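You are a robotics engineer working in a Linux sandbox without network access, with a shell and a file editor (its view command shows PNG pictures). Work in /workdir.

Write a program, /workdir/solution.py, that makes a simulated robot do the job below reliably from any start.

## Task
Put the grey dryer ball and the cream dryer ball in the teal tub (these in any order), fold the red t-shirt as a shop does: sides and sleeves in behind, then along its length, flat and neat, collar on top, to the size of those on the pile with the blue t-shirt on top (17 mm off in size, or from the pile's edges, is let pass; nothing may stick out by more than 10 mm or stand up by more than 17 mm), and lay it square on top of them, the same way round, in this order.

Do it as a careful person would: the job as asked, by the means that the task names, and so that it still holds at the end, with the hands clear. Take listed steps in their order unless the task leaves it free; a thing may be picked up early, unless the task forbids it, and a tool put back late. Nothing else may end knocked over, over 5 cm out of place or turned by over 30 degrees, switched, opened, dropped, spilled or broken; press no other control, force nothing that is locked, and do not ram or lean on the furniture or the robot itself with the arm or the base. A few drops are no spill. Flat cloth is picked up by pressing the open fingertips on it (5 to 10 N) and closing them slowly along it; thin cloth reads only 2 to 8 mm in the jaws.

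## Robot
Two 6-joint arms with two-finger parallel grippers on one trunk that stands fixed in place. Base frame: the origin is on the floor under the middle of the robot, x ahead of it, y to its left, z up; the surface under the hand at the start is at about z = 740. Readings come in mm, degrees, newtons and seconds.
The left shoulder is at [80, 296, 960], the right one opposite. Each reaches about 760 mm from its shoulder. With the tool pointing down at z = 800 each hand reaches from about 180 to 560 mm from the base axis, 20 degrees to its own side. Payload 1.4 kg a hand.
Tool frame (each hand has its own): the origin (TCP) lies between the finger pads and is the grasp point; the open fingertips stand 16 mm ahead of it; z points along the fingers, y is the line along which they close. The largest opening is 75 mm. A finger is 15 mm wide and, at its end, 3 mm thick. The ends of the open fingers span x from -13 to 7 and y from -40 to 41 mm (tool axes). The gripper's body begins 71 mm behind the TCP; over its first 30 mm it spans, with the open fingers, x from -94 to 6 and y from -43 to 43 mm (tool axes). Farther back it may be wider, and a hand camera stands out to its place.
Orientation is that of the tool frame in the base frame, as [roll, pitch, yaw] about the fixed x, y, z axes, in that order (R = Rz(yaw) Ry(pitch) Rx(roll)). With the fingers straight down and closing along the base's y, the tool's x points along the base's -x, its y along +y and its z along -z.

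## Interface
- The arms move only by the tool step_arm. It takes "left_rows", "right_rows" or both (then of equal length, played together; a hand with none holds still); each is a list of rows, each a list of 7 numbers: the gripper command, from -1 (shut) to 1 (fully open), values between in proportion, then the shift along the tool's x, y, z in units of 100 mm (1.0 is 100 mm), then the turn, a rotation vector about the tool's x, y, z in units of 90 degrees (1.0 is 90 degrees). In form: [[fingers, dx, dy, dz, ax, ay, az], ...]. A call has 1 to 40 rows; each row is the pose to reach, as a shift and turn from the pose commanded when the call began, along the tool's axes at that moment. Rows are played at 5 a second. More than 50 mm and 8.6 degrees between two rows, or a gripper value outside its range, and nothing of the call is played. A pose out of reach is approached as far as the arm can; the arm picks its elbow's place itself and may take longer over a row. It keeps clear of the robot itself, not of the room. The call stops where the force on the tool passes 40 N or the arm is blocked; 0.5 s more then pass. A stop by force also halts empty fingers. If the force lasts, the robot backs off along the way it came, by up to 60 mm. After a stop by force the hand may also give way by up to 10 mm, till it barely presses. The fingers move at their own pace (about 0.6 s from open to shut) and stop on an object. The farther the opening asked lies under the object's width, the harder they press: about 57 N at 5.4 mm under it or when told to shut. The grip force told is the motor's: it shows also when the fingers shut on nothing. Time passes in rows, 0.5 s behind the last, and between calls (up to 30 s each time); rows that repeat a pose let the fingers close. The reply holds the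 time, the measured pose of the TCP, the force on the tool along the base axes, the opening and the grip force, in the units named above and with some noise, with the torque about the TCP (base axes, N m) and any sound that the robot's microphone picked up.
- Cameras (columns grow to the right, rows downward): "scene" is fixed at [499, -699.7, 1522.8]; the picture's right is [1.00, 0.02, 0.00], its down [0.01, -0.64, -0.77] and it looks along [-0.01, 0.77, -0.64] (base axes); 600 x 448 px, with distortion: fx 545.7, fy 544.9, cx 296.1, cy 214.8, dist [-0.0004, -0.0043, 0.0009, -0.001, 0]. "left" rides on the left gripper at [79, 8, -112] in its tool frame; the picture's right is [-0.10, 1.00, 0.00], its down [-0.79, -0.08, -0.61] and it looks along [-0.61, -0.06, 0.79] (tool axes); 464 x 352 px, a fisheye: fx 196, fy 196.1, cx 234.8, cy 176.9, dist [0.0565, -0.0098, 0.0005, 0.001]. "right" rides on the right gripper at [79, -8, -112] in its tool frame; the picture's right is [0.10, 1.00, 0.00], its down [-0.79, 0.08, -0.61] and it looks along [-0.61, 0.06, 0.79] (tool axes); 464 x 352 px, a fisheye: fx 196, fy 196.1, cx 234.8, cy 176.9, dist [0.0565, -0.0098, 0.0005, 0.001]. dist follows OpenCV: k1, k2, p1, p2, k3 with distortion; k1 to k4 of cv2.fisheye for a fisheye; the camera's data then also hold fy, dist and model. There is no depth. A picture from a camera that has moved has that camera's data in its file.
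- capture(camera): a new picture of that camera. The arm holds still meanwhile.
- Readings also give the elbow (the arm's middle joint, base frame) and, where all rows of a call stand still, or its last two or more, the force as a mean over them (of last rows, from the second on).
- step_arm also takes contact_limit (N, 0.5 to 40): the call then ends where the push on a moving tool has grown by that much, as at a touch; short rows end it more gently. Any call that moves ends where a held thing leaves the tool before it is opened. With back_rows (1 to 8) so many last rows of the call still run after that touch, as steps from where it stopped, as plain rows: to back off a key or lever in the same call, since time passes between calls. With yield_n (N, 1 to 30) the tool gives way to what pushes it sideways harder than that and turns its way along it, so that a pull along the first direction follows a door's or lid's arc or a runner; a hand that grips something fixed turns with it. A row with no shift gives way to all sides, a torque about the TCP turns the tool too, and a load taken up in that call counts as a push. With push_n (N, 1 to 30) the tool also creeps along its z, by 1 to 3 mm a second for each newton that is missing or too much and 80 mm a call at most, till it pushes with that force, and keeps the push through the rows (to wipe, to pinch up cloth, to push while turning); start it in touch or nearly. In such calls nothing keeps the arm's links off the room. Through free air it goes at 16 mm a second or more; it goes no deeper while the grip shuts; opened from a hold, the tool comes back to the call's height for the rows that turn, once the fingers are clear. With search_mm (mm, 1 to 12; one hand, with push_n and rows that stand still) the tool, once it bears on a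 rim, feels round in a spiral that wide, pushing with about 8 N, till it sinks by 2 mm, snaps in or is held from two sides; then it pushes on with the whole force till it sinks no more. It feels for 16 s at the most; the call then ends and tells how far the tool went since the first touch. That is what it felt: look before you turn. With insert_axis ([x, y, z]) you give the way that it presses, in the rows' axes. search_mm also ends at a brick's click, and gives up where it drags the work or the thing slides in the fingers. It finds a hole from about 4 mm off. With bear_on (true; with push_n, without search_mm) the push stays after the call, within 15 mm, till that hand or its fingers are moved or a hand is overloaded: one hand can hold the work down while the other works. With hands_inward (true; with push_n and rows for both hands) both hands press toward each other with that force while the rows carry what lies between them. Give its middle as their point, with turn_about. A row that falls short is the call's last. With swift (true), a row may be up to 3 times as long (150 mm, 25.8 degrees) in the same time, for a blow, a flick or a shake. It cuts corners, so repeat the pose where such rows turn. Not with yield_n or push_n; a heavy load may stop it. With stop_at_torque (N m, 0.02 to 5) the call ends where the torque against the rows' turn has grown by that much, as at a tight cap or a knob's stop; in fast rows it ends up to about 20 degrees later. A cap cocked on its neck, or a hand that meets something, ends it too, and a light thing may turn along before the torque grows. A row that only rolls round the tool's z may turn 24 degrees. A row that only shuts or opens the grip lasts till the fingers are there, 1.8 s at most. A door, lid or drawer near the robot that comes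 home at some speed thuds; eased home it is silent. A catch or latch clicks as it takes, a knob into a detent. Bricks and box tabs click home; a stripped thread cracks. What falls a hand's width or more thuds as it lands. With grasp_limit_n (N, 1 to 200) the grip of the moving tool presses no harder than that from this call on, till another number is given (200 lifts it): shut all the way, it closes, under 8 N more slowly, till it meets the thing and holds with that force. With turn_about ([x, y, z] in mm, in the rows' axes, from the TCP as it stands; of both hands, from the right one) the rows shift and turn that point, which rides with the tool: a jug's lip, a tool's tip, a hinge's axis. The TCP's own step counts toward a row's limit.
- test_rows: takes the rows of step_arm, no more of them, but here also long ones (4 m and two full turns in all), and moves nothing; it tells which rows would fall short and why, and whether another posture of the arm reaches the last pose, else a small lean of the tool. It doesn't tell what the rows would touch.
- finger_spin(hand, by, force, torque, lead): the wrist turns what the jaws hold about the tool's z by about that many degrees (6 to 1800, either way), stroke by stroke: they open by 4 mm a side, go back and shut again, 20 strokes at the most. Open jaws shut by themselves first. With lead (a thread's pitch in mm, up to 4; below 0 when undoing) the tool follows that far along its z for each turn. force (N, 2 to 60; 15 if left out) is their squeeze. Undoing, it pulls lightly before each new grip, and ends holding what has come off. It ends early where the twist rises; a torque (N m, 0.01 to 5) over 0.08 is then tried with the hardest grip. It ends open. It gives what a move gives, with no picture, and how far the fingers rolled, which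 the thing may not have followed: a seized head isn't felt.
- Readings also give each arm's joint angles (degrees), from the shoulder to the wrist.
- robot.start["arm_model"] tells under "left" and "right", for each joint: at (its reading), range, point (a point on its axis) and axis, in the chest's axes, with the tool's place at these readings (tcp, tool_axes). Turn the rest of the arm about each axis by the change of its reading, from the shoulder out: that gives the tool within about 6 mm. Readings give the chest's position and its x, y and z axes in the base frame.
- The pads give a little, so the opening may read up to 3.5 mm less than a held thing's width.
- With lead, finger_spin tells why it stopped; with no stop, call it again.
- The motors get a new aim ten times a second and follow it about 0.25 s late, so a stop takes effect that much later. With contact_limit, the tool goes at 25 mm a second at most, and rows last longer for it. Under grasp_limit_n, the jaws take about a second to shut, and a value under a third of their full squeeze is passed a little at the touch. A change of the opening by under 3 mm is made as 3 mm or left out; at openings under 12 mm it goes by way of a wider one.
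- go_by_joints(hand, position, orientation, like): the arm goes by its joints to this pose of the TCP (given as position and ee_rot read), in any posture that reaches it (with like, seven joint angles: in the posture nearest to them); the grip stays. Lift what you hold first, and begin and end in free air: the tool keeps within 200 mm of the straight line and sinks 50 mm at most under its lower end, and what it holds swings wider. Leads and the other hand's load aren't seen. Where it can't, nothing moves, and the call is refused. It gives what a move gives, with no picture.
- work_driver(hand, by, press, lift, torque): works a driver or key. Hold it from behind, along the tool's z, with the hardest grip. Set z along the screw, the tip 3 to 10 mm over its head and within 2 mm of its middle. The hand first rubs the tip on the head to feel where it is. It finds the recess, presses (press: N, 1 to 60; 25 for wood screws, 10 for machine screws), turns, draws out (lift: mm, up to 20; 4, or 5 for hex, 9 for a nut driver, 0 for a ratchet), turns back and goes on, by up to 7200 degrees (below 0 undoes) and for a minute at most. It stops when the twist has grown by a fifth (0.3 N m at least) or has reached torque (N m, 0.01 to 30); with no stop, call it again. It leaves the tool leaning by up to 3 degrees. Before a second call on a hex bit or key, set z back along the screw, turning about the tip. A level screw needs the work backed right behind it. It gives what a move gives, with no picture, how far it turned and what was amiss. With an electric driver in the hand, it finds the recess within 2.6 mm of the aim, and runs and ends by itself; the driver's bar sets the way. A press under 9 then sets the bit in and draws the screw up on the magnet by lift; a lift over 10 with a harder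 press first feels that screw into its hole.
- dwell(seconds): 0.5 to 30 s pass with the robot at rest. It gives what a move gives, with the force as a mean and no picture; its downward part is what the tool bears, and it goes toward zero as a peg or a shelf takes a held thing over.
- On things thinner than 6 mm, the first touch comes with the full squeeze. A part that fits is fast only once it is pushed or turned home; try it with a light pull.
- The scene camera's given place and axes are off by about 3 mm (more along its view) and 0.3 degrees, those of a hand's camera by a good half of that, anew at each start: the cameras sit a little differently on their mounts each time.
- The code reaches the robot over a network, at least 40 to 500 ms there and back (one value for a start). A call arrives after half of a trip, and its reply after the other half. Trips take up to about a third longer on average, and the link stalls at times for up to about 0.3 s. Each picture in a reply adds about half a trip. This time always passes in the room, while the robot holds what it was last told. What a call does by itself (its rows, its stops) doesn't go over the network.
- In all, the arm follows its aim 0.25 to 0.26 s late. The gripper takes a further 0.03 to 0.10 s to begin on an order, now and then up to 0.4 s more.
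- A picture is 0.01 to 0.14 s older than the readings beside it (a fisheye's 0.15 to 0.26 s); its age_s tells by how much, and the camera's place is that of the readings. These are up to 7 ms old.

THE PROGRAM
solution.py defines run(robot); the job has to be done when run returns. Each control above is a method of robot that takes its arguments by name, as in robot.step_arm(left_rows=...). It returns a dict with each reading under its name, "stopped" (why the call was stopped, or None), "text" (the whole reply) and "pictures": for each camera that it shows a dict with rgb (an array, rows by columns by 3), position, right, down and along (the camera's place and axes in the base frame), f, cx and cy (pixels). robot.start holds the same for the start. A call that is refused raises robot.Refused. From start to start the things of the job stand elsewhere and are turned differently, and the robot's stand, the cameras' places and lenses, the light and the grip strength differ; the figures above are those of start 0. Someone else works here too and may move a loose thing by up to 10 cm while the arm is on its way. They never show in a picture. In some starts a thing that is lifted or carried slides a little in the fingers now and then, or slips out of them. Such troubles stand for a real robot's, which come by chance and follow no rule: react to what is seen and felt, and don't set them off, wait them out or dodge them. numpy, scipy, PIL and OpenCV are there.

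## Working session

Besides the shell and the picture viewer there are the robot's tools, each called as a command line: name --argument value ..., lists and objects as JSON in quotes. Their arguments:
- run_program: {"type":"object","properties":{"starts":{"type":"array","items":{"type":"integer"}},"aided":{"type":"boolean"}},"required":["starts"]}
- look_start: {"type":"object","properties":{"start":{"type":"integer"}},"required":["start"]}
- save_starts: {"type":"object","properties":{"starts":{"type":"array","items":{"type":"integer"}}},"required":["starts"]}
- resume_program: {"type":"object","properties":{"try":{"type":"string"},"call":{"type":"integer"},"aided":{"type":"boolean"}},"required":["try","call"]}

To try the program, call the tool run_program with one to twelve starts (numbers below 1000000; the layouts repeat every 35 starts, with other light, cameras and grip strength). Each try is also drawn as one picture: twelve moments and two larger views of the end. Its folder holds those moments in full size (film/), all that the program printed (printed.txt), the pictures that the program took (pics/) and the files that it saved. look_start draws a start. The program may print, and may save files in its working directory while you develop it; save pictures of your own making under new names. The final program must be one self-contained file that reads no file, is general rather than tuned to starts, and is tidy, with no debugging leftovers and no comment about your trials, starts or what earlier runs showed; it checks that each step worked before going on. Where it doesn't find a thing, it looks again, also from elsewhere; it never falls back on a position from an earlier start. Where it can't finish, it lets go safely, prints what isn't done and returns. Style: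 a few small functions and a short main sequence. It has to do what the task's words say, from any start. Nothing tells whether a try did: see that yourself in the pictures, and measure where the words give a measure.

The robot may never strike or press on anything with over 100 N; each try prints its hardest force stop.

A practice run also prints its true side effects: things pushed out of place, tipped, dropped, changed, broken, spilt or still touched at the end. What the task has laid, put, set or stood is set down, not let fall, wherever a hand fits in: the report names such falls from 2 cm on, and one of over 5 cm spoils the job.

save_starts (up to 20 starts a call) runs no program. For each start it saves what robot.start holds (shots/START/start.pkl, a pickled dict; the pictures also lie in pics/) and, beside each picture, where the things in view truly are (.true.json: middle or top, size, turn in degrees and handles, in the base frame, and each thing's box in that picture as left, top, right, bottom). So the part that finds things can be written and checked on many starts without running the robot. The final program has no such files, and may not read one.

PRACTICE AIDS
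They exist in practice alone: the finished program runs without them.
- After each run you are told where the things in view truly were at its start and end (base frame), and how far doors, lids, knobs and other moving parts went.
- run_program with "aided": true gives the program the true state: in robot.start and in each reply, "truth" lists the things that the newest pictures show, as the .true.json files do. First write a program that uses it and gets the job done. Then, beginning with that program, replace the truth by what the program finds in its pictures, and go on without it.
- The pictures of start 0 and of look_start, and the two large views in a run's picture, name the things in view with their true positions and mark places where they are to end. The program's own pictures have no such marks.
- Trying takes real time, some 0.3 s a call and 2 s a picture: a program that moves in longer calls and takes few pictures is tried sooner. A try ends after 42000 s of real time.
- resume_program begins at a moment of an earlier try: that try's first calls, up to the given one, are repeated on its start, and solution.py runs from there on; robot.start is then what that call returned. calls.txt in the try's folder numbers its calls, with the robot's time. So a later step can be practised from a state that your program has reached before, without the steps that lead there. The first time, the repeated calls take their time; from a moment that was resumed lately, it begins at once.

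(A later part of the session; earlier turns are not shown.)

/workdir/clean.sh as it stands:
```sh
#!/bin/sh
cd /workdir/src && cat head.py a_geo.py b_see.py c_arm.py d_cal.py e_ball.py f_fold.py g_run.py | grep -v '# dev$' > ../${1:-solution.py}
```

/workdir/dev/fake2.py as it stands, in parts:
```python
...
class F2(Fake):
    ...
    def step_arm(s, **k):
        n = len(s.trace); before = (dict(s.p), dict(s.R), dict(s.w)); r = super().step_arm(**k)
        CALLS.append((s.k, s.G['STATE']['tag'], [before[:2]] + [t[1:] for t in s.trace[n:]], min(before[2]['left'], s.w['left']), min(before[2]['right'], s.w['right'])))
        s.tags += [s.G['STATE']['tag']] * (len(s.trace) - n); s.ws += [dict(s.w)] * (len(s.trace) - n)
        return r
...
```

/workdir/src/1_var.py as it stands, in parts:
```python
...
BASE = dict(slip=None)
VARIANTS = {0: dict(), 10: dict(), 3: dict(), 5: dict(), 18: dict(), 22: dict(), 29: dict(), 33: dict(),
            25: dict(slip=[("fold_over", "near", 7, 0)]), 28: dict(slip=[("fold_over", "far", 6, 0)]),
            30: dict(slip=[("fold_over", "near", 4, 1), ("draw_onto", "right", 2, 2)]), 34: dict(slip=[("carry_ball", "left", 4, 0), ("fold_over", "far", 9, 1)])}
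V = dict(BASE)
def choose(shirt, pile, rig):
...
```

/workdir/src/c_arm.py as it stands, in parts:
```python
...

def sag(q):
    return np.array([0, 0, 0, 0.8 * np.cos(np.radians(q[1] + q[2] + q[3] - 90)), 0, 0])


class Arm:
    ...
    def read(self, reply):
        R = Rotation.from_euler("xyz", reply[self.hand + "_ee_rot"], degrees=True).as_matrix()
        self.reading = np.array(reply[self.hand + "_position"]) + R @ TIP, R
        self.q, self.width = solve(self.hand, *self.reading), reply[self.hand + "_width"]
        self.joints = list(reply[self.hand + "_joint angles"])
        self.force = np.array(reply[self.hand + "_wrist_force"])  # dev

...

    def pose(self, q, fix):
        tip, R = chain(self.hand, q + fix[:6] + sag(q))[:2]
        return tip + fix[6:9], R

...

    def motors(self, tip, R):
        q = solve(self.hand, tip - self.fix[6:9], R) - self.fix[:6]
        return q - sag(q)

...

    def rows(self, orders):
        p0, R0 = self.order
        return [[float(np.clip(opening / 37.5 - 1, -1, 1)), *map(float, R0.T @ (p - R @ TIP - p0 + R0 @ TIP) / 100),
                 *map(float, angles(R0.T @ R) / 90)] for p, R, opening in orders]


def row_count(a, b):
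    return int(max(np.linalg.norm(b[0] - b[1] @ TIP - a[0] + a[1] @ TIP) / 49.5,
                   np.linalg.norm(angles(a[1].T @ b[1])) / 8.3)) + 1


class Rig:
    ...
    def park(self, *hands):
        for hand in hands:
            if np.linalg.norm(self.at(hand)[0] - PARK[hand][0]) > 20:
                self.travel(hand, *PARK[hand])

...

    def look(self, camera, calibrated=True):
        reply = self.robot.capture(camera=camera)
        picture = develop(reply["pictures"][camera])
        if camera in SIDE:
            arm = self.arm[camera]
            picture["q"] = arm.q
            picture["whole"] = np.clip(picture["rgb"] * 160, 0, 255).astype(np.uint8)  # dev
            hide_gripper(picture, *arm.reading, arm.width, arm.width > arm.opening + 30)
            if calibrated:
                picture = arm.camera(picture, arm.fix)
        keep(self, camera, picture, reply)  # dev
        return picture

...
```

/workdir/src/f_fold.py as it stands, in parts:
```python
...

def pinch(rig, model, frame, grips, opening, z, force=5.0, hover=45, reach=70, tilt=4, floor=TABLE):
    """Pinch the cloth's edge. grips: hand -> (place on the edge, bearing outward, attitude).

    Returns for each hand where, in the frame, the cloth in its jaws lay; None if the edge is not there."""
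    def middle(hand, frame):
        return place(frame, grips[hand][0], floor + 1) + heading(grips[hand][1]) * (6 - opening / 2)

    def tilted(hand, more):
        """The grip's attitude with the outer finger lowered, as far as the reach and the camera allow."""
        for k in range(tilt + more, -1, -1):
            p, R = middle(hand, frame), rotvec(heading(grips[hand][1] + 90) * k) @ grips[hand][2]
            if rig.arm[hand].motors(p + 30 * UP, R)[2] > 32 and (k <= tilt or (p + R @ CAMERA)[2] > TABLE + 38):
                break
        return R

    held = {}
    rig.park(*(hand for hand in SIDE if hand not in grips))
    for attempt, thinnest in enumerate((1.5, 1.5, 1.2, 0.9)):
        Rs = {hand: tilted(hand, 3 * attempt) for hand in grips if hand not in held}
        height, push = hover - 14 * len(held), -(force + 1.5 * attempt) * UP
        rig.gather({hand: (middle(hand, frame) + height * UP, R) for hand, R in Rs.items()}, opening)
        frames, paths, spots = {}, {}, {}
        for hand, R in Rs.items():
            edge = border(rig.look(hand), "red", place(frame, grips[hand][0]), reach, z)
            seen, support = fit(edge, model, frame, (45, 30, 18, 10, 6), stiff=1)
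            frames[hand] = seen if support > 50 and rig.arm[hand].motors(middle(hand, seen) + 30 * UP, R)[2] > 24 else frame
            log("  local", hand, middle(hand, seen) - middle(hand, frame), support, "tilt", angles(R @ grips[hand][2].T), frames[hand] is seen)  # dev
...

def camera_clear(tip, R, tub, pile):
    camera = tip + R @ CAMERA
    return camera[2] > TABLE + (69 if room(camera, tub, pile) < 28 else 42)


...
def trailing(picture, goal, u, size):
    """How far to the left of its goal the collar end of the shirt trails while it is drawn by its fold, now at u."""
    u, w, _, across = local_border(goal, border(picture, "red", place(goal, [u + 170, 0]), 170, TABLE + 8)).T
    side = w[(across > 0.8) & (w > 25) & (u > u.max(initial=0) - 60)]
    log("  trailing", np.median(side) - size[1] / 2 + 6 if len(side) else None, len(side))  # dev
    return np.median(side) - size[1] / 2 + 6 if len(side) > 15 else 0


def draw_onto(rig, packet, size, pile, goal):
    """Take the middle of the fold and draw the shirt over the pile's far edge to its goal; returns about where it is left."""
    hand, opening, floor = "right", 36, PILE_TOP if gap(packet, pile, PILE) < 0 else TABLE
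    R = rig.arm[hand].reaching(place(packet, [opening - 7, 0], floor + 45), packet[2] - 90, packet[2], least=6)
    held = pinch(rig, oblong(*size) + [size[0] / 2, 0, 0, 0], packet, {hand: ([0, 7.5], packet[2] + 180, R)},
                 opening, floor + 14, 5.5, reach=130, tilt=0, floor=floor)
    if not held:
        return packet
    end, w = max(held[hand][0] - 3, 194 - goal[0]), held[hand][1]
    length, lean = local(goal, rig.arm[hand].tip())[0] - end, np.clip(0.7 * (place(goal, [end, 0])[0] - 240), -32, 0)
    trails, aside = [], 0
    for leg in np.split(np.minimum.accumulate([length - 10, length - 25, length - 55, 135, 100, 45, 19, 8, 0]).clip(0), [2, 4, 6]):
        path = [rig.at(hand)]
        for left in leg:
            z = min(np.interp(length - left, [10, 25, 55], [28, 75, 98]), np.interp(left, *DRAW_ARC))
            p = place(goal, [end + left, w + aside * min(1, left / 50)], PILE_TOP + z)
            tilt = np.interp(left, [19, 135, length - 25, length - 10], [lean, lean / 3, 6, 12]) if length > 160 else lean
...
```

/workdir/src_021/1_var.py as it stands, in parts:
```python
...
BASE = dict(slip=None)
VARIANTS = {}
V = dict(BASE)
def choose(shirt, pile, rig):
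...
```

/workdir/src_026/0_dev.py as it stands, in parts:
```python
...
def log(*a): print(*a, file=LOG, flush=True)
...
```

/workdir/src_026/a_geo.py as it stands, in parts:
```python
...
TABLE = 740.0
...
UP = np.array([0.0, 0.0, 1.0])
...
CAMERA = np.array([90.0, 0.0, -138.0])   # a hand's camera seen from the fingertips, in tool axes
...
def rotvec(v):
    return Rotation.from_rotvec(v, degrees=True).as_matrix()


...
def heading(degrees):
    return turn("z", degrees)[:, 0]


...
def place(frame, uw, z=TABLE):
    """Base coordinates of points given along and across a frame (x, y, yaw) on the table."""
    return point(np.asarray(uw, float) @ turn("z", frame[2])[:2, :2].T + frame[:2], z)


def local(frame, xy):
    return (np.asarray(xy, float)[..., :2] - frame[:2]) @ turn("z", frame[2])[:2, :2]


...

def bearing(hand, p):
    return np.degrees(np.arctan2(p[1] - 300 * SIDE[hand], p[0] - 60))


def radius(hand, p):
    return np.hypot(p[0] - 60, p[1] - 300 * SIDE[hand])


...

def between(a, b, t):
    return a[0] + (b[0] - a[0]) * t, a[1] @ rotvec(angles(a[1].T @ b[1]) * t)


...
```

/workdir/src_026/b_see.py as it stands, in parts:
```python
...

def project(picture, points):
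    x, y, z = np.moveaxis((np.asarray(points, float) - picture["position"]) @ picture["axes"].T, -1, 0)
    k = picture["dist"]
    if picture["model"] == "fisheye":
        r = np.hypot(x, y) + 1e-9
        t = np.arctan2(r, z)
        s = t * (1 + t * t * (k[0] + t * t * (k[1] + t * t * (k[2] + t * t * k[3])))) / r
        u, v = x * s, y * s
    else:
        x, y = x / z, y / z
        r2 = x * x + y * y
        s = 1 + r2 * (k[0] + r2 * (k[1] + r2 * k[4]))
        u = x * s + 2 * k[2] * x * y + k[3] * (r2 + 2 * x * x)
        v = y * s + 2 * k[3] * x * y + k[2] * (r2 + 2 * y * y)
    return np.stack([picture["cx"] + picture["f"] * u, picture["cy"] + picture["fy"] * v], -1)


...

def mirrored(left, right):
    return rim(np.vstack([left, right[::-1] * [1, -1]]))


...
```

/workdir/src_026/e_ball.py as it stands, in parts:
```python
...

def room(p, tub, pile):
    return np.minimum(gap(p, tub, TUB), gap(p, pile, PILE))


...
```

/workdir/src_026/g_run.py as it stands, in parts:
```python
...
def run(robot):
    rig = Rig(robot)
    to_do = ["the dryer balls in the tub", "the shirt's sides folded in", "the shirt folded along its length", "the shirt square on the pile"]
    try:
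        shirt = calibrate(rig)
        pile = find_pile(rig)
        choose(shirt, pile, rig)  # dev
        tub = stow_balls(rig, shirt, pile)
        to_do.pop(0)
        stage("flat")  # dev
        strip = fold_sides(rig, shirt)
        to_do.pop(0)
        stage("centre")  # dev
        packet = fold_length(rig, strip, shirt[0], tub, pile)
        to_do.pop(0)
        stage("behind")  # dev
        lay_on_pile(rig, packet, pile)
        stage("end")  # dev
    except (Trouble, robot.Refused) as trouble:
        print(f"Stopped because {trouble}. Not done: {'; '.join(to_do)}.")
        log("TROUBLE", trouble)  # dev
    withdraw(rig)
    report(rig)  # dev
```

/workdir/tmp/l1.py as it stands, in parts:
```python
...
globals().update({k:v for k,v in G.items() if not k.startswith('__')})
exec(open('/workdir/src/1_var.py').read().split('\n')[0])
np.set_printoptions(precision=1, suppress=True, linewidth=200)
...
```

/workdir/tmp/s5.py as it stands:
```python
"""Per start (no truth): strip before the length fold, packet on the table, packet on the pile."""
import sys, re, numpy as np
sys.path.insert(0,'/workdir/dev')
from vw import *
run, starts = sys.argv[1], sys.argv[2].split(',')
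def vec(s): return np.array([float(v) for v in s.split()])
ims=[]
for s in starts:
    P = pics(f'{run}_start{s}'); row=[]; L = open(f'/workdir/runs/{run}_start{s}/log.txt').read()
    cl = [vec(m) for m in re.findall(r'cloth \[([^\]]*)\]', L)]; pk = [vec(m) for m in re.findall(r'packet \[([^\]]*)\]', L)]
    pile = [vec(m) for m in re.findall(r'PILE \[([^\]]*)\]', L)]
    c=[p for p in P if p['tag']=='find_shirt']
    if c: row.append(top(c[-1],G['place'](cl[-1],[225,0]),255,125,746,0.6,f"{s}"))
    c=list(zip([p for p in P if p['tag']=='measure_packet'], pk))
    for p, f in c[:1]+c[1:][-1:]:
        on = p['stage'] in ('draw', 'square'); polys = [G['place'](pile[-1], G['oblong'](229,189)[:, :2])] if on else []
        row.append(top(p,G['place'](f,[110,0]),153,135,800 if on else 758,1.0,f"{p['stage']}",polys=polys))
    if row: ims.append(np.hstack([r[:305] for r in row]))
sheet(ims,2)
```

```bash
cd /workdir && cp -r src src_027 && python tmp/q1.py 027; for s in 480 483 485 489; do echo "-- $s"; grep "SLIP\|TROUBLE\|stray\|OFF" runs/027_start$s/log.txt | tr '\n' ';' | cut -c1-900; echo; grep "TRUTH" runs/027_start$s/log.txt | tail -1 | cut -c1-200; done; python tmp/s5.py 027 455,465,458,460,473,477,484,488,480,483,485,489
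```

```text
027_start455 table size [223.6 188.6] out 3.0 2.0 dyaw 0.5 | pile size [224.1 183.5] box 233 196 out 6.0 6.0 off0 [-4.7 -2.3 -3.7] off [-6.  -0.4 -2.8] top 816
027_start458 table size [220.8 189. ] out 2.0 2.0 dyaw 0.0 | pile size [216.5 184.7] box 227 196 out 6.0 6.0 off0 [ 4.   1.5 -0.2] off [ 0.2  0.8 -0.8] top 812
027_start460 table size [213.4 191.7] out 2.0 3.0 dyaw 2.1 | pile size [215.8 190. ] box 230 198 out 4.0 4.0 off0 [-4.6 -0.9 -1.9] off [-5.  -2.1 -1.9] top 815
027_start465 table size [212.7 194.1] out 2.0 2.0 dyaw 1.3 | pile size [216.7 188.4] box 230 200 out 6.0 5.0 off0 [ 3.6  0.6 -0.6] off [ 0.2 -1.4 -0.5] top 812
027_start473 table size [219.3 193.8] out 2.0 3.0 dyaw 0.4 | pile size [222.5 185. ] box 235 197 out 5.0 7.0 off0 [-1.7 -4.  -3.8] off [-4.5 -1.6 -2.7] top 817
027_start477 table size [216.  189.3] out 4.0 4.0 dyaw 3.8 | pile size [217.9 184.3] box 227 198 out 7.0 7.0 off0 [ 1.9 -2.6 -4.9] off [-1.2 -0.2 -3.9] top 816
027_start484 table size [220.4 196.9] out 4.0 5.0 dyaw 4.5 | pile size [220.5 195.1] box 230 206 out 5.0 6.0 off0 [ 0.9 -1.9 -4. ] off [-1.9 -1.4 -3.6] top 816
027_start488 table size [221.4 193.1] out 2.0 3.0 dyaw -1.7 | pile size [220.  188.5] box 232 200 out 5.0 7.0 off0 [ 0.4  6.5 -0.1] off [-1.9  5.  -0.5] top 813
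-- 480
  SLIP fold_over left 7 of 25;  stray (200, 480) 0 [94.3];  stray (-30, 200) 0 [100.3];  stray (200, 480) 0 [92.2];  stray (-30, 200) 0 [89.4];  OFF [-59.6 333.2  -4.6];  OFF [ 7.9 -1.9  0.6];  OFF [ 1.8 -1.2 -1.3];  OFF [-2.9 -2.3 -0.3];

TRUTH end {'centre': [334.0, -335.0, 793.0], 'corners': [[230.0, -418.0, 795.0], [449.0, -427.0, 790.0], [441.0, -237.0, 791.0], [226.0, -253.0, 798.0]], 'top_z': 811.0, 'own_corners': [[406.0, -290.0
-- 483
  SLIP fold_over left 6 of 25;  stray (200, 480) 114 [159.5];  stray (200, 480) 157 [161.];  stray (200, 480) 0 [96.1];  stray (-30, 200) 0 [90.4];  stray (200, 480) 0 [93.9];  stray (-30, 200) 0 [90.5];  OFF [-53.6 366.4  -5. ];  OFF [-1.7  4.6  0. ];  OFF [14.5  2.  -0.7];  OFF [12.1  1.3 -0.8];  OFF [ 2.   2.1 -0.5];

TRUTH end {'centre': [337.0, -388.0, 789.0], 'corners': [[239.0, -465.0, 788.0], [423.0, -497.0, 765.0], [447.0, -282.0, 790.0], [239.0, -293.0, 793.0]], 'top_z': 810.0, 'own_corners': [[419.0, -363.0
-- 485
  stray (200, 480) 0 [92.5];  stray (-30, 200) 0 [88.4];  SLIP fold_over left 4 of 25;  stray (200, 480) 0 [93.1];  stray (-30, 200) 0 [90.3];  OFF [-36.5 465.6   1.5];  OFF [1.2 6.4 1.9];  SLIP draw_onto right 2 of 4;  OFF [76.3 -1.9 -5.1];  OFF [ 0.3  0.9 -6. ];  OFF [-3.3  0.4 -6.9];  OFF [-2.9  1.1 -6.5];  OFF [-2.5  0.8 -6.1];  OFF [-2.1  0.5 -5.7];

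TRUTH end {'centre': [331.0, -469.0, 793.0], 'corners': [[436.0, -575.0, 786.0], [438.0, -369.0, 784.0], [236.0, -385.0, 785.0], [225.0, -543.0, 797.0]], 'top_z': 813.0, 'own_corners': [[407.0, -406.0
-- 489
  SLIP carry_ball left 4 of 20;  stray (200, 480) 0 [93.3];  stray (-30, 200) 0 [88.4];  SLIP fold_over left 9 of 25;  stray (200, 480) 143 [124.5];  stray (200, 480) 189 [126.5];  stray (200, 480) 50 [113.2];  stray (200, 480) 96 [114.1];  stray (200, 480) 32 [112.9];  stray (200, 480) 67 [113.9];  stray (200, 480) 10 [112.];  stray (-30, 200) 0 [98.2];  OFF [-64.4 283.2   5.7];  OFF [0.2 2.1 0.4];  OFF [ 6.9 -2.8 -7.4];  OFF [ 2.5 -1.2 -7.9];  OFF [ 2.4 -2.  -7.2];  OFF [ 1.5 -0.6 -6.4];  OFF [ 0.8  0.2 -5.7];

TRUTH end {'centre': [337.0, -264.0, 793.0], 'corners': [[446.0, -365.0, 792.0], [454.0, -169.0, 792.0], [257.0, -167.0, 797.0], [230.0, -345.0, 795.0]], 'top_z': 815.0, 'own_corners': [[414.0, -258.0
/workdir/v/a.png (1842, 1384, 3)
```

View /workdir/v/a.png

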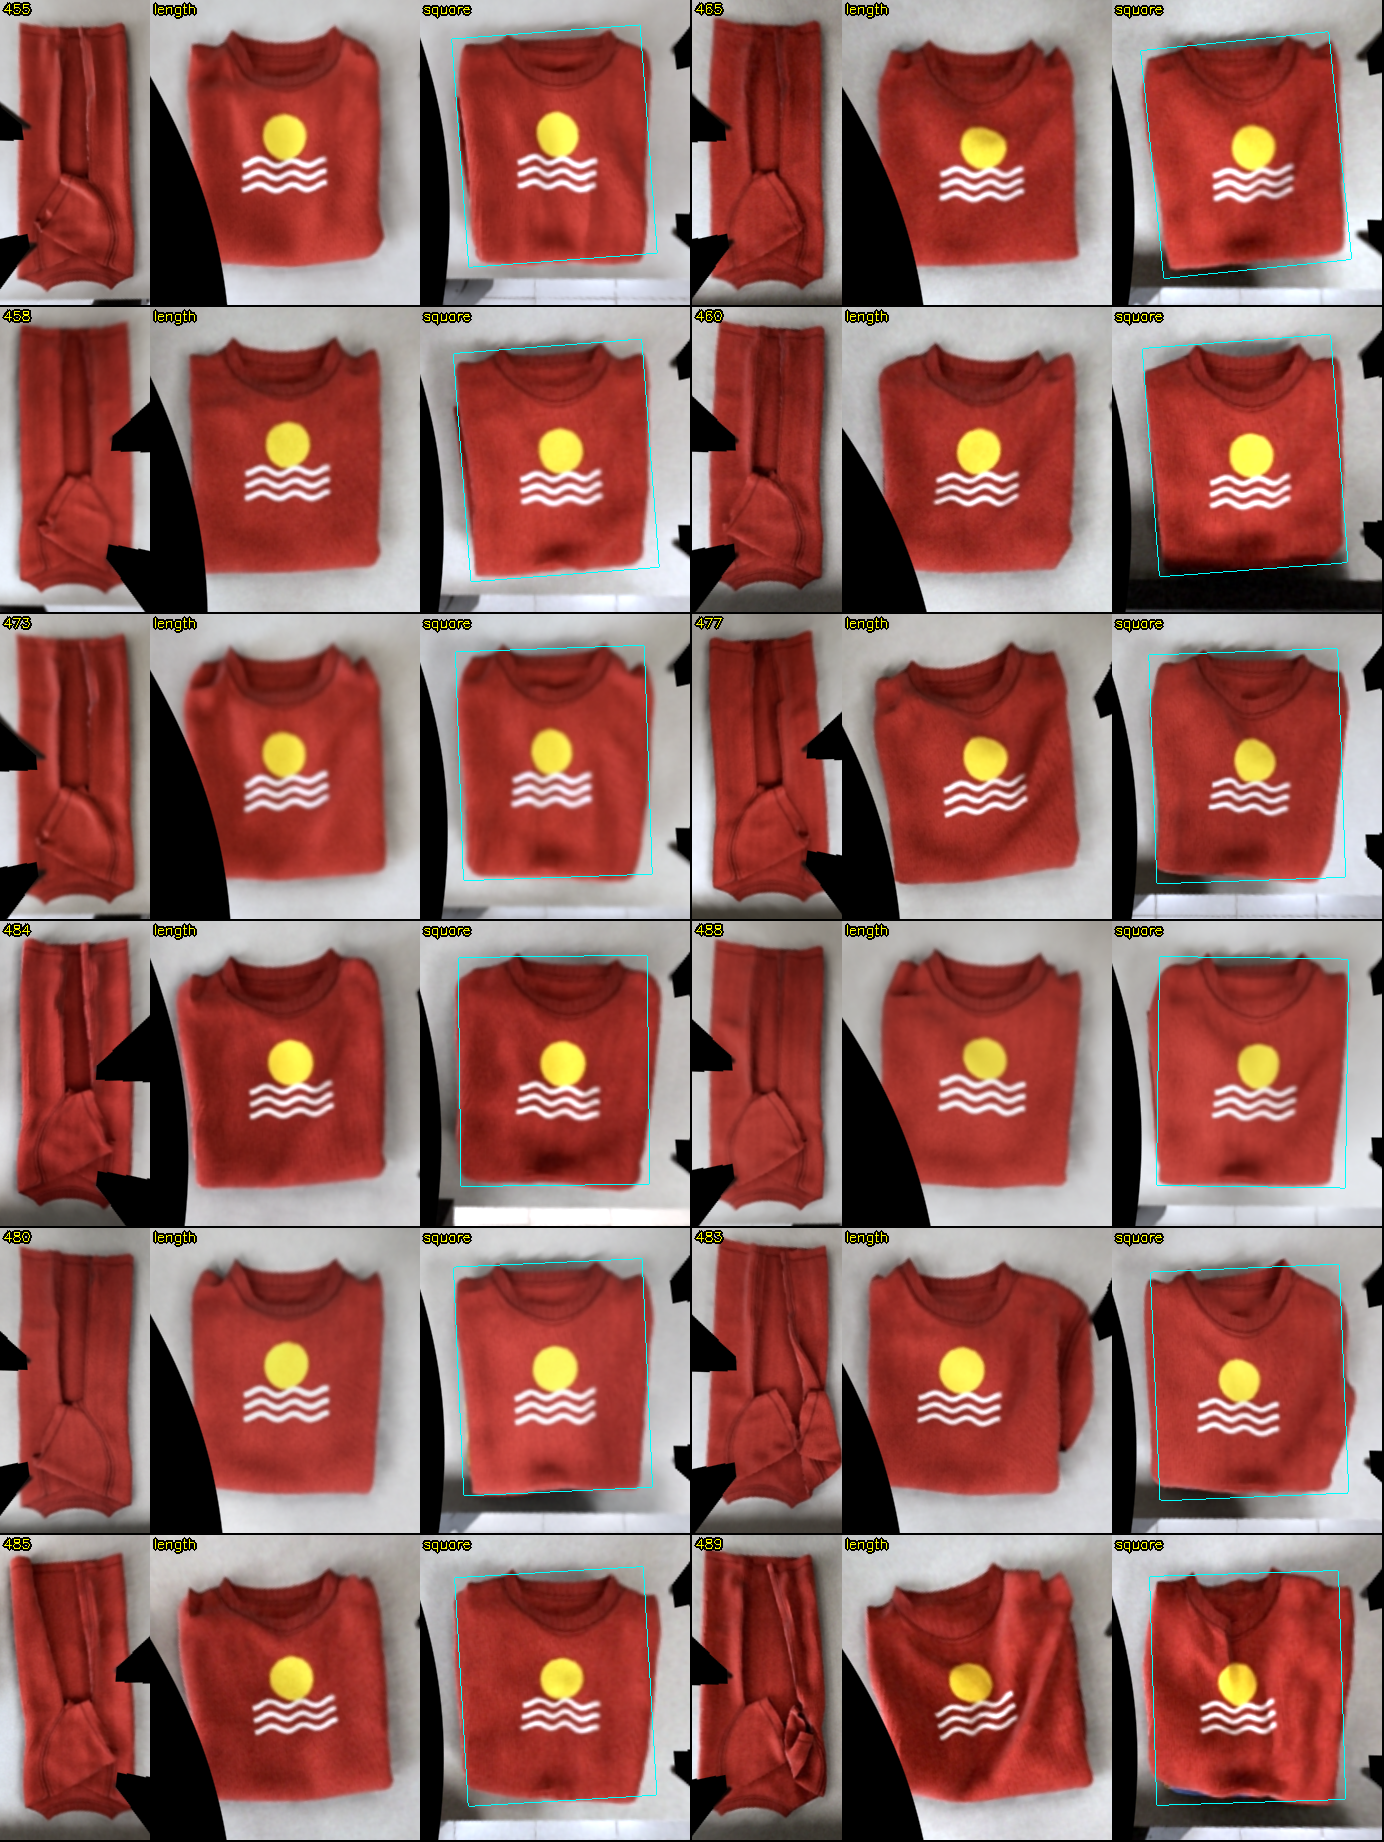

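```bash
cd /workdir && cat > tmp/q2.py <<'E'
import sys,re,glob,ast,numpy as np
vec=lambda s:np.array([float(v) for v in s.split()])
for group in sys.argv[1:]:
  rows=[]
  for d in sorted(sum((glob.glob(f'/workdir/runs/{r}_start*') for r in group.split(',')),[])):
    try: L=open(d+'/log.txt').read()
    except: continue
    if '== square' not in L or 'SLIP' in L: continue
    pre=L[:L.find('== draw')]; D=L[L.find('== draw'):L.find('== square')]
    o=vec(re.findall(r'OFF \[([^\]]*)\]',pre)[-1]); e=vec(re.findall(r'OFF \[([^\]]*)\]',D)[0])
    t=[float(x) if x!='None' else np.nan for x in re.findall(r'trailing (\S+)',D)]; a=[float(x) for x in re.findall(r'aside (\S+)',D)]
    h=[float(x) for x in re.findall(r"held \{'right': array\(\[([^\]]*)\]",D)[-1].split(',')]
    pile=vec(re.findall(r'PILE \[([^\]]*)\]',L)[-1])
    s=110*np.sin(np.radians(e[2]))
    rows.append([o[1],o[2],*t[:2],a[-1],*h,e[0],e[1]-s,e[1]+s,e[2],pile[0]])
    print(d[-12:],'before w,yaw',o[1:],'trail',np.round(t,1),'aside',np.round(a,1),'held',h,'-> along %.1f fold %.1f collar %.1f yaw %.1f'%(e[0],e[1]-s,e[1]+s,e[2]),pile.round())
  R=np.array(rows); np.set_printoptions(precision=1,suppress=True,linewidth=200); print('mean',np.nanmean(R,0)); print('sd  ',np.nanstd(R,0))
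E
python tmp/q2.py 020,021,022 026,027
```

```text
020_start315 before w,yaw [2.2 1.5] trail [0.9 3.7] aside [-1.3 -3.1] held [29.6, 4.2] -> along -0.4 fold 1.4 collar 3.4 yaw 0.5 [ 382. -319.    4.]
020_start329 before w,yaw [-1.4  1.6] trail [ 5.8 -1.8] aside [-7.8 -2.9] held [27.5, 5.8] -> along 3.0 fold -0.7 collar 10.1 yaw 2.8 [ 387. -495.    8.]
021_start350 before w,yaw [5.3 1.1] trail [-10.4   5.9] aside [14.   3.4] held [29.1, 6.1] -> along -3.2 fold 1.1 collar -3.5 yaw -1.2 [ 384. -320.    4.]
021_start351 before w,yaw [-0.3  0.6] trail [-6.5  5.8] aside [8.8 0.8] held [28.2, 6.8] -> along -4.6 fold 3.0 collar 11.0 yaw 2.1 [ 288. -338.    3.]
021_start352 before w,yaw [3. 1.] trail [-11.2  -0.3] aside [15.1  8. ] held [28.1, 5.9] -> along -1.3 fold -4.3 collar -2.3 yaw 0.5 [ 287. -373.    1.]
021_start353 before w,yaw [ 2.9 -0.2] trail [-9.7  3.4] aside [13.1  4.6] held [28.2, 6.0] -> along -2.3 fold 2.8 collar -4.2 yaw -1.8 [ 390. -374.    5.]
021_start354 before w,yaw [11.8  0.6] trail [-3.1  5.9] aside [ 4.2 -1.6] held [28.8, 6.6] -> along 1.7 fold -1.1 collar -1.1 yaw 0.0 [ 278. -374.    2.]
021_start355 before w,yaw [ 1.2 -0.1] trail [-9.4  3. ] aside [12.7  4.7] held [26.8, 6.3] -> along -3.2 fold 0.2 collar 7.2 yaw 1.8 [ 288. -264.    5.]
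021_start356 before w,yaw [2.4 1. ] trail [-2.   0.6] aside [2.7 1. ] held [31.0, 6.6] -> along 0.9 fold 0.5 collar 2.5 yaw 0.5 [ 339. -350.    5.]
021_start357 before w,yaw [2.  0.9] trail [-6.5 -1.9] aside [8.8 5.8] held [27.2, 5.3] -> along -5.8 fold -1.6 collar 4.2 yaw 1.5 [ 336. -283.    0.]
021_start358 before w,yaw [4.1 0.1] trail [2.2 3.1] aside [-3.  -3.5] held [27.9, 4.8] -> along -0.7 fold -1.7 collar 0.3 yaw 0.5 [ 280. -348.    2.]
021_start359 before w,yaw [-2.8  0.3] trail [-10.3   4.5] aside [13.8  4.2] held [28.9, 6.2] -> along -0.6 fold -0.3 collar -2.3 yaw -0.5 [ 339. -334.    2.]
021_start360 before w,yaw [-0.5  0.9] trail [-6.6  1.9] aside [8.9 3.4] held [28.6, 5.4] -> along 1.9 fold 4.6 collar -6.6 yaw -2.9 [ 335. -369.    5.]
021_start361 before w,yaw [-0.4  1.6] trail [-2.4  2.5] aside [3.2 0. ] held [28.7, 4.6] -> along 1.9 fold 2.1 collar -1.7 yaw -1.0 [ 279. -449.    3.]
022_start386 before w,yaw [9.  1.6] trail [-13.8   5.2] aside [18.6  6.3] held [29.7, 5.4] -> along -4.3 fold 3.9 collar -14.1 yaw -4.7 [ 289. -337.    3.]
022_start387 before w,yaw [1.5 0.6] trail [16.1  4.6] aside [-21.7 -14.2] held [27.4, 6.4] -> along -2.6 fold 2.7 collar 4.3 yaw 0.4 [ 285. -374.    1.]
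022_start389 before w,yaw [8.1 0.8] trail [ 5.7 -2.7] aside [-7.7 -2.2] held [30.0, 5.8] -> along 2.3 fold 4.4 collar 3.6 yaw -0.2 [ 279. -371.    2.]
022_start390 before w,yaw [ 4.2 -0.1] trail [-5.8 -0.9] aside [7.8 4.6] held [28.7, 5.5] -> along -1.4 fold 2.1 collar 5.1 yaw 0.8 [ 284. -265.    4.]
022_start393 before w,yaw [8.1 0.3] trail [-0.8  7.5] aside [ 1.1 -4.3] held [28.0, 6.3] -> along -2.3 fold 0.2 collar 1.0 yaw 0.2 [ 278. -346.    2.]
022_start396 before w,yaw [1.  0.1] trail [-4.3  2.7] aside [5.8 1.3] held [28.9, 5.4] -> along 0.7 fold 2.9 collar -0.9 yaw -1.0 [ 278. -449.    3.]
022_start401 before w,yaw [1.1 0.9] trail [-12.    6.5] aside [16.2  4.2] held [28.6, 5.3] -> along -2.0 fold -0.1 collar -1.7 yaw -0.4 [ 287. -394.    3.]
022_start404 before w,yaw [1.1 1.4] trail [-2.1  5.7] aside [ 2.9 -2.2] held [27.4, 6.2] -> along -4.7 fold -0.9 collar 1.5 yaw 0.6 [ 287. -285.    2.]
022_start405 before w,yaw [ 0.7 -0. ] trail [3.7 1.1] aside [-5.  -3.3] held [29.8, 5.4] -> along -1.8 fold 1.1 collar 5.3 yaw 1.1 [ 287. -396.    2.]
022_start408 before w,yaw [3.8 0.1] trail [-10.3   1.9] aside [13.8  5.9] held [29.9, 5.5] -> along -0.2 fold 2.3 collar 4.7 yaw 0.6 [ 284. -373.    2.]
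022_start409 before w,yaw [6.7 0.4] trail [-3.5  3.6] aside [4.7 0.1] held [25.6, 4.8] -> along -1.5 fold 3.7 collar 0.7 yaw -0.8 [ 299. -377.   -0.]
022_start414 before w,yaw [1.6 0.4] trail [-4.  -4.2] aside [5.3 5.5] held [28.0, 6.3] -> along 1.6 fold 8.9 collar -0.7 yaw -2.5 [ 288. -534.    0.]
mean [  2.9   0.7  -3.9   2.6   1.   28.5   5.7  -1.1   1.4   1.   -0.1 308.5]
sd   [ 3.4  0.6  6.7  3.   4.7  1.1  0.7  2.3  2.6  5.1  1.6 38.1]
026_start425 before w,yaw [7.6 2.5] trail [-3.   2.8] aside [4.  0.3] held [27.7, 6.1] -> along -4.7 fold 2.9 collar 3.3 yaw 0.1 [ 286. -265.    4.]
026_start427 before w,yaw [-1.4 -0.3] trail [-1. -5.] aside [1.3 3.9] held [29.4, 7.0] -> along -14.0 fold 2.3 collar -8.5 yaw -2.8 [ 338. -285.    0.]
026_start430 before w,yaw [3.2 1. ] trail [ 1.  -2.3] aside [-1.4  0.8] held [30.4, 5.8] -> along -3.5 fold 4.3 collar -9.1 yaw -3.5 [ 336. -370.    5.]
026_start432 before w,yaw [2.7 1.4] trail [-8.   4.6] aside [10.9  2.7] held [30.0, 5.4] -> along -8.5 fold 2.0 collar -7.2 yaw -2.4 [ 384. -304.    3.]
026_start434 before w,yaw [0.3 0.5] trail [ 4.9 -4.1] aside [-6.6 -0.8] held [28.1, 4.7] -> along 5.3 fold 5.9 collar -1.3 yaw -1.9 [ 387. -496.    8.]
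026_start435 before w,yaw [-6.5  0.5] trail [1.6 8.6] aside [-2.2 -6.7] held [27.4, 6.8] -> along 3.0 fold 7.1 collar -3.7 yaw -2.8 [ 392. -442.    6.]
026_start437 before w,yaw [1.8 0.4] trail [ 0.4 -2.2] aside [-0.5  1.2] held [27.2, 5.7] -> along -5.4 fold 5.2 collar -3.6 yaw -2.3 [ 336. -435.    4.]
026_start441 before w,yaw [2.2 1.1] trail [ 4.  -3.1] aside [-5.4 -0.8] held [29.1, 5.4] -> along -2.6 fold 4.7 collar -6.5 yaw -2.9 [ 326. -486.    2.]
027_start455 before w,yaw [6.6 1.1] trail [-15.4   7.9] aside [20.8  5.6] held [27.7, 5.2] -> along -4.7 fold 4.8 collar -9.4 yaw -3.7 [ 386. -322.    4.]
027_start458 before w,yaw [-0.4  1.2] trail [-3.8  6.6] aside [ 5.1 -1.6] held [29.5, 7.1] -> along 4.0 fold 1.9 collar 1.1 yaw -0.2 [ 385. -374.    4.]
027_start460 before w,yaw [6.3 1.6] trail [ 0.3 -0.1] aside [-0.4 -0.1] held [27.3, 6.0] -> along -4.6 fold 2.7 collar -4.5 yaw -1.9 [ 289. -265.    4.]
027_start465 before w,yaw [6.  0.8] trail [ 8.8 -3.6] aside [-11.9  -3.8] held [27.1, 4.8] -> along 3.6 fold 1.8 collar -0.6 yaw -0.6 [ 335. -367.    6.]
027_start473 before w,yaw [2.2 1.6] trail [ 5.2 -5.2] aside [-7.1 -0.3] held [30.0, 4.4] -> along -1.7 fold 3.3 collar -11.3 yaw -3.8 [ 399. -337.    2.]
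027_start477 before w,yaw [7.6 0.8] trail [-5.7 -0. ] aside [7.7 4. ] held [28.2, 6.1] -> along 1.9 fold 6.8 collar -12.0 yaw -4.9 [ 332. -429.    2.]
027_start484 before w,yaw [3.5 0.4] trail [11.2 -3.5] aside [-15.1  -5.6] held [28.0, 5.1] -> along 0.9 fold 5.8 collar -9.6 yaw -4.0 [ 288. -534.    1.]
027_start488 before w,yaw [0.3 2.1] trail [3.5 2.6] aside [-4.7 -4.2] held [28.0, 4.8] -> along 0.4 fold 6.7 collar 6.3 yaw -0.1 [ 385. -421.   -1.]
mean [  2.6   1.    0.2   0.2  -0.3  28.4   5.6  -1.9   4.3  -4.8  -2.4 348.9]
sd   [ 3.6  0.7  6.3  4.5  3.4  1.1  0.8  5.   1.8  5.2  1.5 38.5]
```

```bash
cd /workdir && python - <<'E'
s=open('src/f_fold.py').read()
s=s.replace('np.median(side) - size[1] / 2 + 6','np.median(side) - size[1] / 2')
s=s.replace("end, w = max(held[hand][0] - 3, 194 - goal[0]), held[hand][1]","end, w = max(held[hand][0] - 3, 194 - goal[0]), held[hand][1] - 3")
open('src/f_fold.py','w').write(s)
s=open('src/1_var.py').read()
a=s.index('VARIANTS ='); b=s.index('V = dict(BASE)')
s=s[:a]+'VARIANTS = {}\n'+s[b:]
open('src/1_var.py','w').write(s)
E
./clean.sh tmp/clean.py && python -m py_compile tmp/clean.py && wc tmp/clean.py && grep -n "log(\|STATE\|stage(\|report(\|V\[\|sys\.\|dev\b\|pickle\|open(" tmp/clean.py; python - <<'E'
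import ast,builtins,re
src=open('/workdir/tmp/clean.py').read(); t=ast.parse(src)
defs=set(); 
for n in t.body:
    if isinstance(n,(ast.FunctionDef,ast.ClassDef)): defs.add(n.name)
    elif isinstance(n,ast.Assign):
        for x in ast.walk(n.targets[0]):
            if isinstance(x,ast.Name): defs.add(x.id)
    elif isinstance(n,(ast.Import,ast.ImportFrom)):
        for a in n.names: defs.add((a.asname or a.name))
loads={}
for n in ast.walk(t):
    if isinstance(n,ast.Name) and isinstance(n.ctx,ast.Load): loads[n.id]=loads.get(n.id,0)+1
print('unused globals',[d for d in defs if d not in loads])
stores={n.id for n in ast.walk(t) if isinstance(n,ast.Name) and isinstance(n.ctx,ast.Store)}|{a.arg for n in ast.walk(t) if isinstance(n,ast.arguments) for a in n.args+n.kwonlyargs+[x for x in (n.vararg,n.kwarg) if x]}|{n.name for n in ast.walk(t) if isinstance(n,(ast.FunctionDef,ast.ExceptHandler))}
print('undefined',[l for l in loads if l not in stores and l not in defs and not hasattr(builtins,l)])
for f in ast.walk(t):
    if isinstance(f,ast.FunctionDef):
        st={n.id for n in ast.walk(f) if isinstance(n,ast.Name) and isinstance(n.ctx,ast.Store)}|{a.arg for a in f.args.args}
        ld={n.id for n in ast.walk(f) if isinstance(n,ast.Name) and isinstance(n.ctx,ast.Load)}
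        u=st-ld-{'_','self'}
        if u: print('unused in',f.name,u)
        if f.end_lineno-f.lineno>30: print('long',f.name,f.end_lineno-f.lineno)
meth=[m.name for c in t.body if isinstance(c,ast.ClassDef) for m in c.body if isinstance(m,ast.FunctionDef)]
print('unused methods',[m for m in meth if not re.search(r'\.'+m+r'\b',src) and m!='__init__'])
print('max line',max(map(len,src.split('\n'))), 'triple blank', len(re.findall(r'\n\n\n\n',src)))
E
grep -n "#" tmp/clean.py | cut -c1-170; head -12 tmp/clean.py
```

```text
 1256  8649 60877 tmp/clean.py
303:        ratio = np.log((a + 0.06) / (b + 0.06))
unused globals ['run']
undefined []
long pinch 41
long fold_over 32
long roll_over 33
unused methods []
max line 142 triple blank 2
17:TRUNK = 156.0                            # x of the front of the trunk's plate, which stands out over the table
19:TIP = np.array([-3.0, 0.0, 16.0])        # middle of the fingertips in the tool frame
20:WRIST = np.array([44.0, 0.0, 166.3])     # the TCP seen from the wrist, in tool axes
21:CAMERA = np.array([90.0, 0.0, -138.0])   # a hand's camera seen from the fingertips, in tool axes
22:BALL = 25.5                              # radius of a dryer ball
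29:# ---------------------------------------------------------------- geometry
143:# ---------------------------------------------------------------- pictures
145:# Outlines of a finger and of the gripper's body in a hand's picture, in pixels from the fingertip.
354:# ---------------------------------------------------------------- arms
356:STIFFNESS = np.array([80, 80, 80, 10, 10, 10.0])    # of the joints, N m per radian
357:FRICTION = np.array([0.1, 0.5, 0.33, 0.3, 0, 0.3])  # degrees by which each joint trails its order
483:                    self.arm[hand].slack *= not reply["stopped"]     # a stop makes the reading the order
564:# ---------------------------------------------------------------- the flat shirt, and calibration on it
566:# Half of the shirt's outline, along from the hem and across from the middle.
703:# ---------------------------------------------------------------- the dryer balls
705:DEEP = 8        # how far the fingertips reach past a ball's middle
822:# ---------------------------------------------------------------- handling cloth
937:# ---------------------------------------------------------------- folding the sides in
939:FOLD_LINE = ([17, 335], [84, 99])   # at the hem and at the sleeve: how far from the middle the hands turn the cloth over
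976:        else:       # this hand leans aside and backs away to let the other pass
1035:# ---------------------------------------------------------------- folding it along its length
1119:# ---------------------------------------------------------------- laying it on the pile
1121:# The height of the held fold over the pile by the way left to go: high enough not to drag the pile, low enough not to crease.
1223:    size = size + [10, 5]       # the fitted oblong leaves out the collar's tips and the bulges of the sides
1228:# ---------------------------------------------------------------- the job
1237:    for _ in range(2):      # one hand may be in the other's way at first
"""Put two dryer balls in the tub, fold the red t-shirt as a shop does, and lay it square on the pile.

Lengths are in mm and angles in degrees. A frame is (x, y, yaw) of a thing on the table; a shirt's frame
lies at the middle of its hem and points to its collar.
"""
from contextlib import suppress

import cv2
import numpy as np
from scipy.optimize import least_squares
from scipy.spatial import cKDTree
from scipy.spatial.transform import Rotation
```

```bash
cd /workdir && sed -n 60,200p dev/fake2.py
```

```text
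    if 'SOFT' not in os.environ: G['STIFFNESS'] = G['STIFFNESS'] * 1e3
    T = tools.truth(k); T.setdefault('folded blue t-shirt', dict(centre=[335, -480, 771], yaw=-90))
    oc = np.array(T['red t-shirt']['own_corners'])
    f = F2(k); f.k = k; f.G = G; f.tags = []; f.ws = []
    G['keep'] = lambda *a: None; G['develop'] = lambda p: dict(rgb=np.zeros((2, 2, 3)), position=np.array([0., 0, 1000])); G['hide_gripper'] = lambda *a: None; G['sample'] = lambda p, g: np.zeros(g.shape); G['Arm'].camera = lambda s, p, fix: p
    G['find_flat_shirt'] = lambda *p: np.array([*oc[:2, :2].mean(0), 0])
    def adjust(rig, shots, frame):
        rng = np.random.default_rng(k + int(os.environ.get('SEED', 0)))
        if 'SEED' in os.environ:
            for arm in rig.arm.values():
                arm.fix[:6] = rng.normal(size=6) * [0.8, 0.5, 0.6, 2.2, 2, 2]
                home = G['solve'](arm.hand, [300, 300 * G['SIDE'][arm.hand], 940], G['attitude']())
                arm.fix[6:9] = G['chain'](arm.hand, home)[0] - arm.pose(home, arm.fix)[0] + rng.normal(size=3) * 4
                arm.settle()
        return frame, 0
    G['adjust'] = adjust
    G['border'] = lambda *a: np.zeros((50, 4)); G['best_fit'] = G['fit'] = lambda e, poly, frame, *a, **k: (np.array(frame, float), 999)
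    def oblong(p, colour, *a):
        t = T['teal tub' if colour == 'teal' else 'folded blue t-shirt']; return np.array([*t['centre'][:2], t['yaw'] + 90.])
    G['find_shape'] = oblong
    mp = G['measure_packet']; G['find_packet'] = lambda *a: (0, np.array([220, 188]))
    G['measure_packet'] = lambda rig, frame, *a, **k: (mp(rig, frame, *a, **k), (np.array(frame, float), np.array([218, 188])))[1]
    balls = [np.array([*T[c + ' dryer ball']['centre'][:2], 765.5]) for c in ('grey', 'cream')]; n = [0]
    def find_ball(p, centre, reach, admit, least=0):
        return balls.pop(0) if reach > 500 else np.array(centre, float)
    G['find_ball'] = find_ball
    def inside(p, tub):
        n[0] += 1; return [G['place'](tub, [38, 0])] * (n[0] - 1)
    G['balls_in_tub'] = inside
    if os.path.exists('/workdir/dev/fake_patch.py'): exec(open('/workdir/dev/fake_patch.py').read(), dict(G=G, T=T, np=np))
    G['run'](f); print(k, 'time', round(f.t)); check(G, f, T)
    tag = ''; seen = {}
    for l in open('log.txt'):
        if l.startswith('=='): tag = l[3:].split('[')[0]
        if 'OUT' in l or 'TROUBLE' in l or l.startswith(('  swing', '  slant', '  back', '  tilt')):
            seen[tag, l[:22]] = seen.get((tag, l[:22]), 0) + 1
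            if seen[tag, l[:22]] <= 1: print('   ', tag, l.strip())
for k in sys.argv[1:]: main(int(k))
import pickle; pickle.dump(CALLS, open('/workdir/tmp/calls.pkl', 'wb'))
```

```bash
cd /workdir && H='import pickle,hashlib,numpy as np
C=pickle.load(open("/workdir/tmp/calls.pkl","rb")); v=np.concatenate([np.r_[t[0]["left"],t[0]["right"],t[1]["left"].ravel(),t[1]["right"].ravel()] for c in C for t in c[2]]); print(len(C),hashlib.md5(v.round(5).tobytes()).hexdigest())'
./build.sh && SOFT=1 SEED=3 python dev/fake2.py 0 5 14 29 >/dev/null && python -c "$H"
python - <<'E'
import re
def edit(name, pairs):
    s=open('src/'+name).read()
    for a,b in pairs:
        assert s.count(a)==1,(name,a,s.count(a))
        s=s.replace(a,b)
    open('src/'+name,'w').write(s)
def doc(sig,text,ind='    '): return (sig+'\n', sig+'\n'+ind+'"""'+text+'"""\n')
edit('a_geo.py',[doc('def local(frame, xy):','The inverse of place.'),
    doc('def bearing(hand, p):',"The direction of a point as seen from a hand's shoulder."),
    doc('def radius(hand, p):',"The level distance of a point from a hand's shoulder."),
    doc('def between(a, b, t):','The pose part of the way from one (place, attitude) to another.')])
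edit('b_see.py',[doc('def project(picture, points):','The pixels at which a picture shows points.'),
    doc('def mirrored(left, right):','The rim of a shape given by its two halves, each as if it lay on the left.')])
edit('c_arm.py',[doc('def sag(q):',"Degrees by which the hand's weight bends the joints unseen."),
    doc('def row_count(a, b):','How many rows the step between two orders takes.'),
    doc('    def pose(self, q, fix):','Where the fingertips truly are at these joint readings.','        '),
    doc('    def motors(self, tip, R):','The inverse of pose.','        '),
    doc('    def rows(self, orders):','Orders as rows for step_arm.','        '),
    doc('    def look(self, camera, calibrated=True):',"A new picture; a hand's has its gripper painted out.",'        ')])
edit('e_ball.py',[doc('def room(p, tub, pile):','How far points are from the nearer of the tub and the pile.')])
s=open('src/f_fold.py').read()
a=s.index('    def tilted(hand, more):'); b=s.index('    held = {}\n    rig.park(')
s=s[:a]+s[b:]
s=s.replace('def pinch(rig,','''def tilted(arm, p, outward, upright, tilt, more):
    """An attitude with the outer finger lowered by tilt, and by more as far as the reach and the camera allow."""
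    for k in range(tilt + more, -1, -1):
        R = rotvec(heading(outward + 90) * k) @ upright
        if arm.motors(p + 30 * UP, R)[2] > 32 and (k <= tilt or (p + R @ CAMERA)[2] > TABLE + 38):
            break
    return R


def pinch(rig,''')
s=s.replace("Rs = {hand: tilted(hand, 3 * attempt) for hand in grips if hand not in held}","Rs = {hand: tilted(rig.arm[hand], middle(hand, frame), *grips[hand][1:], tilt, 3 * attempt) for hand in grips if hand not in held}")
open('src/f_fold.py','w').write(s)
edit('f_fold.py',[doc('def camera_clear(tip, R, tub, pile):',"Whether a hand's camera stays above the table and what stands on it.")])
for n in ('c_arm.py','d_cal.py'):
    s=open('src/'+n).read().rstrip('\n')+'\n'; open('src/'+n,'w').write(s)
for n in ('c_arm.py','d_cal.py','e_ball.py','f_fold.py','g_run.py','b_see.py'):
    s=open('src/'+n).read().lstrip('\n'); open('src/'+n,'w').write('\n\n'+s)
E
./build.sh && SOFT=1 SEED=3 python dev/fake2.py 0 5 14 29 >/dev/null && python -c "$H"
./clean.sh tmp/clean.py && python -m py_compile tmp/clean.py && python - <<'E'
import re
s=open('/workdir/tmp/clean.py').read()
print(len(re.findall(r'\n\n\n\n',s)), [l for l in s.split('\n') if len(l)>136], re.findall(r'[^\n]\n\n?# ---',s))
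E
```

```text
496 24597276c6d97a91a8b0deea8fd1ca6c
496 24597276c6d97a91a8b0deea8fd1ca6c
1 ['        Rs = {hand: tilted(rig.arm[hand], middle(hand, frame), *grips[hand][1:], tilt, 3 * attempt) for hand in grips if hand not in held}', '    to_do = ["the dryer balls in the tub", "the shirt\'s sides folded in", "the shirt folded along its length", "the shirt square on the pile"]'] []
```

```bash
cd /workdir && python - <<'E'
s=open('src/f_fold.py').read()
s=s.replace("tilt, 3 * attempt) for hand in grips if hand not in held}","tilt, 3 * attempt)\n              for hand in grips if hand not in held}")
open('src/f_fold.py','w').write(s)
s=open('src/g_run.py').read()
s=s.replace('''"the shirt's sides folded in", "the shirt folded''','''"the shirt's sides folded in",\n             "the shirt folded''')
open('src/g_run.py','w').write(s)
s=open('src/a_geo.py').read().rstrip('\n')+'\n'; open('src/a_geo.py','w').write(s)
E
./clean.sh && python -m py_compile solution.py && python - <<'E'
import re
s=open('/workdir/solution.py').read()
print([s[:m.start()].count('\n') for m in re.finditer(r'\n\n\n\n',s)], max(map(len,s.split('\n'))), s.count('\n'))
E
tail -34 solution.py; cp -r src src_028; cp solution.py old/clean_028.py
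```

```text
[] 136 1272
    if (abs(offset(packet, goal)) > [17, 17, 8]).any() or abs(size - PILE).max() > 17:
        raise Trouble("the folded shirt does not match the pile's edges")


# ---------------------------------------------------------------- the job

def withdraw(rig):
    """Set down and let go whatever a hand still holds, and move both hands clear."""
    for hand, arm in rig.arm.items():
        if arm.opening < 10:
            rig.go(hand, point(arm.aim[0], TABLE + 8), step=10, contact_limit=8)
            p, R, _ = rig.at(hand)
            rig.play({hand: [(p, R, 60)] * 3 + [(p + 40 * UP, R, 60)]}, grasp_limit_n=200)
    for _ in range(2):      # one hand may be in the other's way at first
        rig.park(*SIDE)


def run(robot):
    rig = Rig(robot)
    to_do = ["the dryer balls in the tub", "the shirt's sides folded in",
             "the shirt folded along its length", "the shirt square on the pile"]
    try:
        shirt = calibrate(rig)
        pile = find_pile(rig)
        tub = stow_balls(rig, shirt, pile)
        to_do.pop(0)
        strip = fold_sides(rig, shirt)
        to_do.pop(0)
        packet = fold_length(rig, strip, shirt[0], tub, pile)
        to_do.pop(0)
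        lay_on_pile(rig, packet, pile)
    except (Trouble, robot.Refused) as trouble:
        print(f"Stopped because {trouble}. Not done: {'; '.join(to_do)}.")
    withdraw(rig)
```

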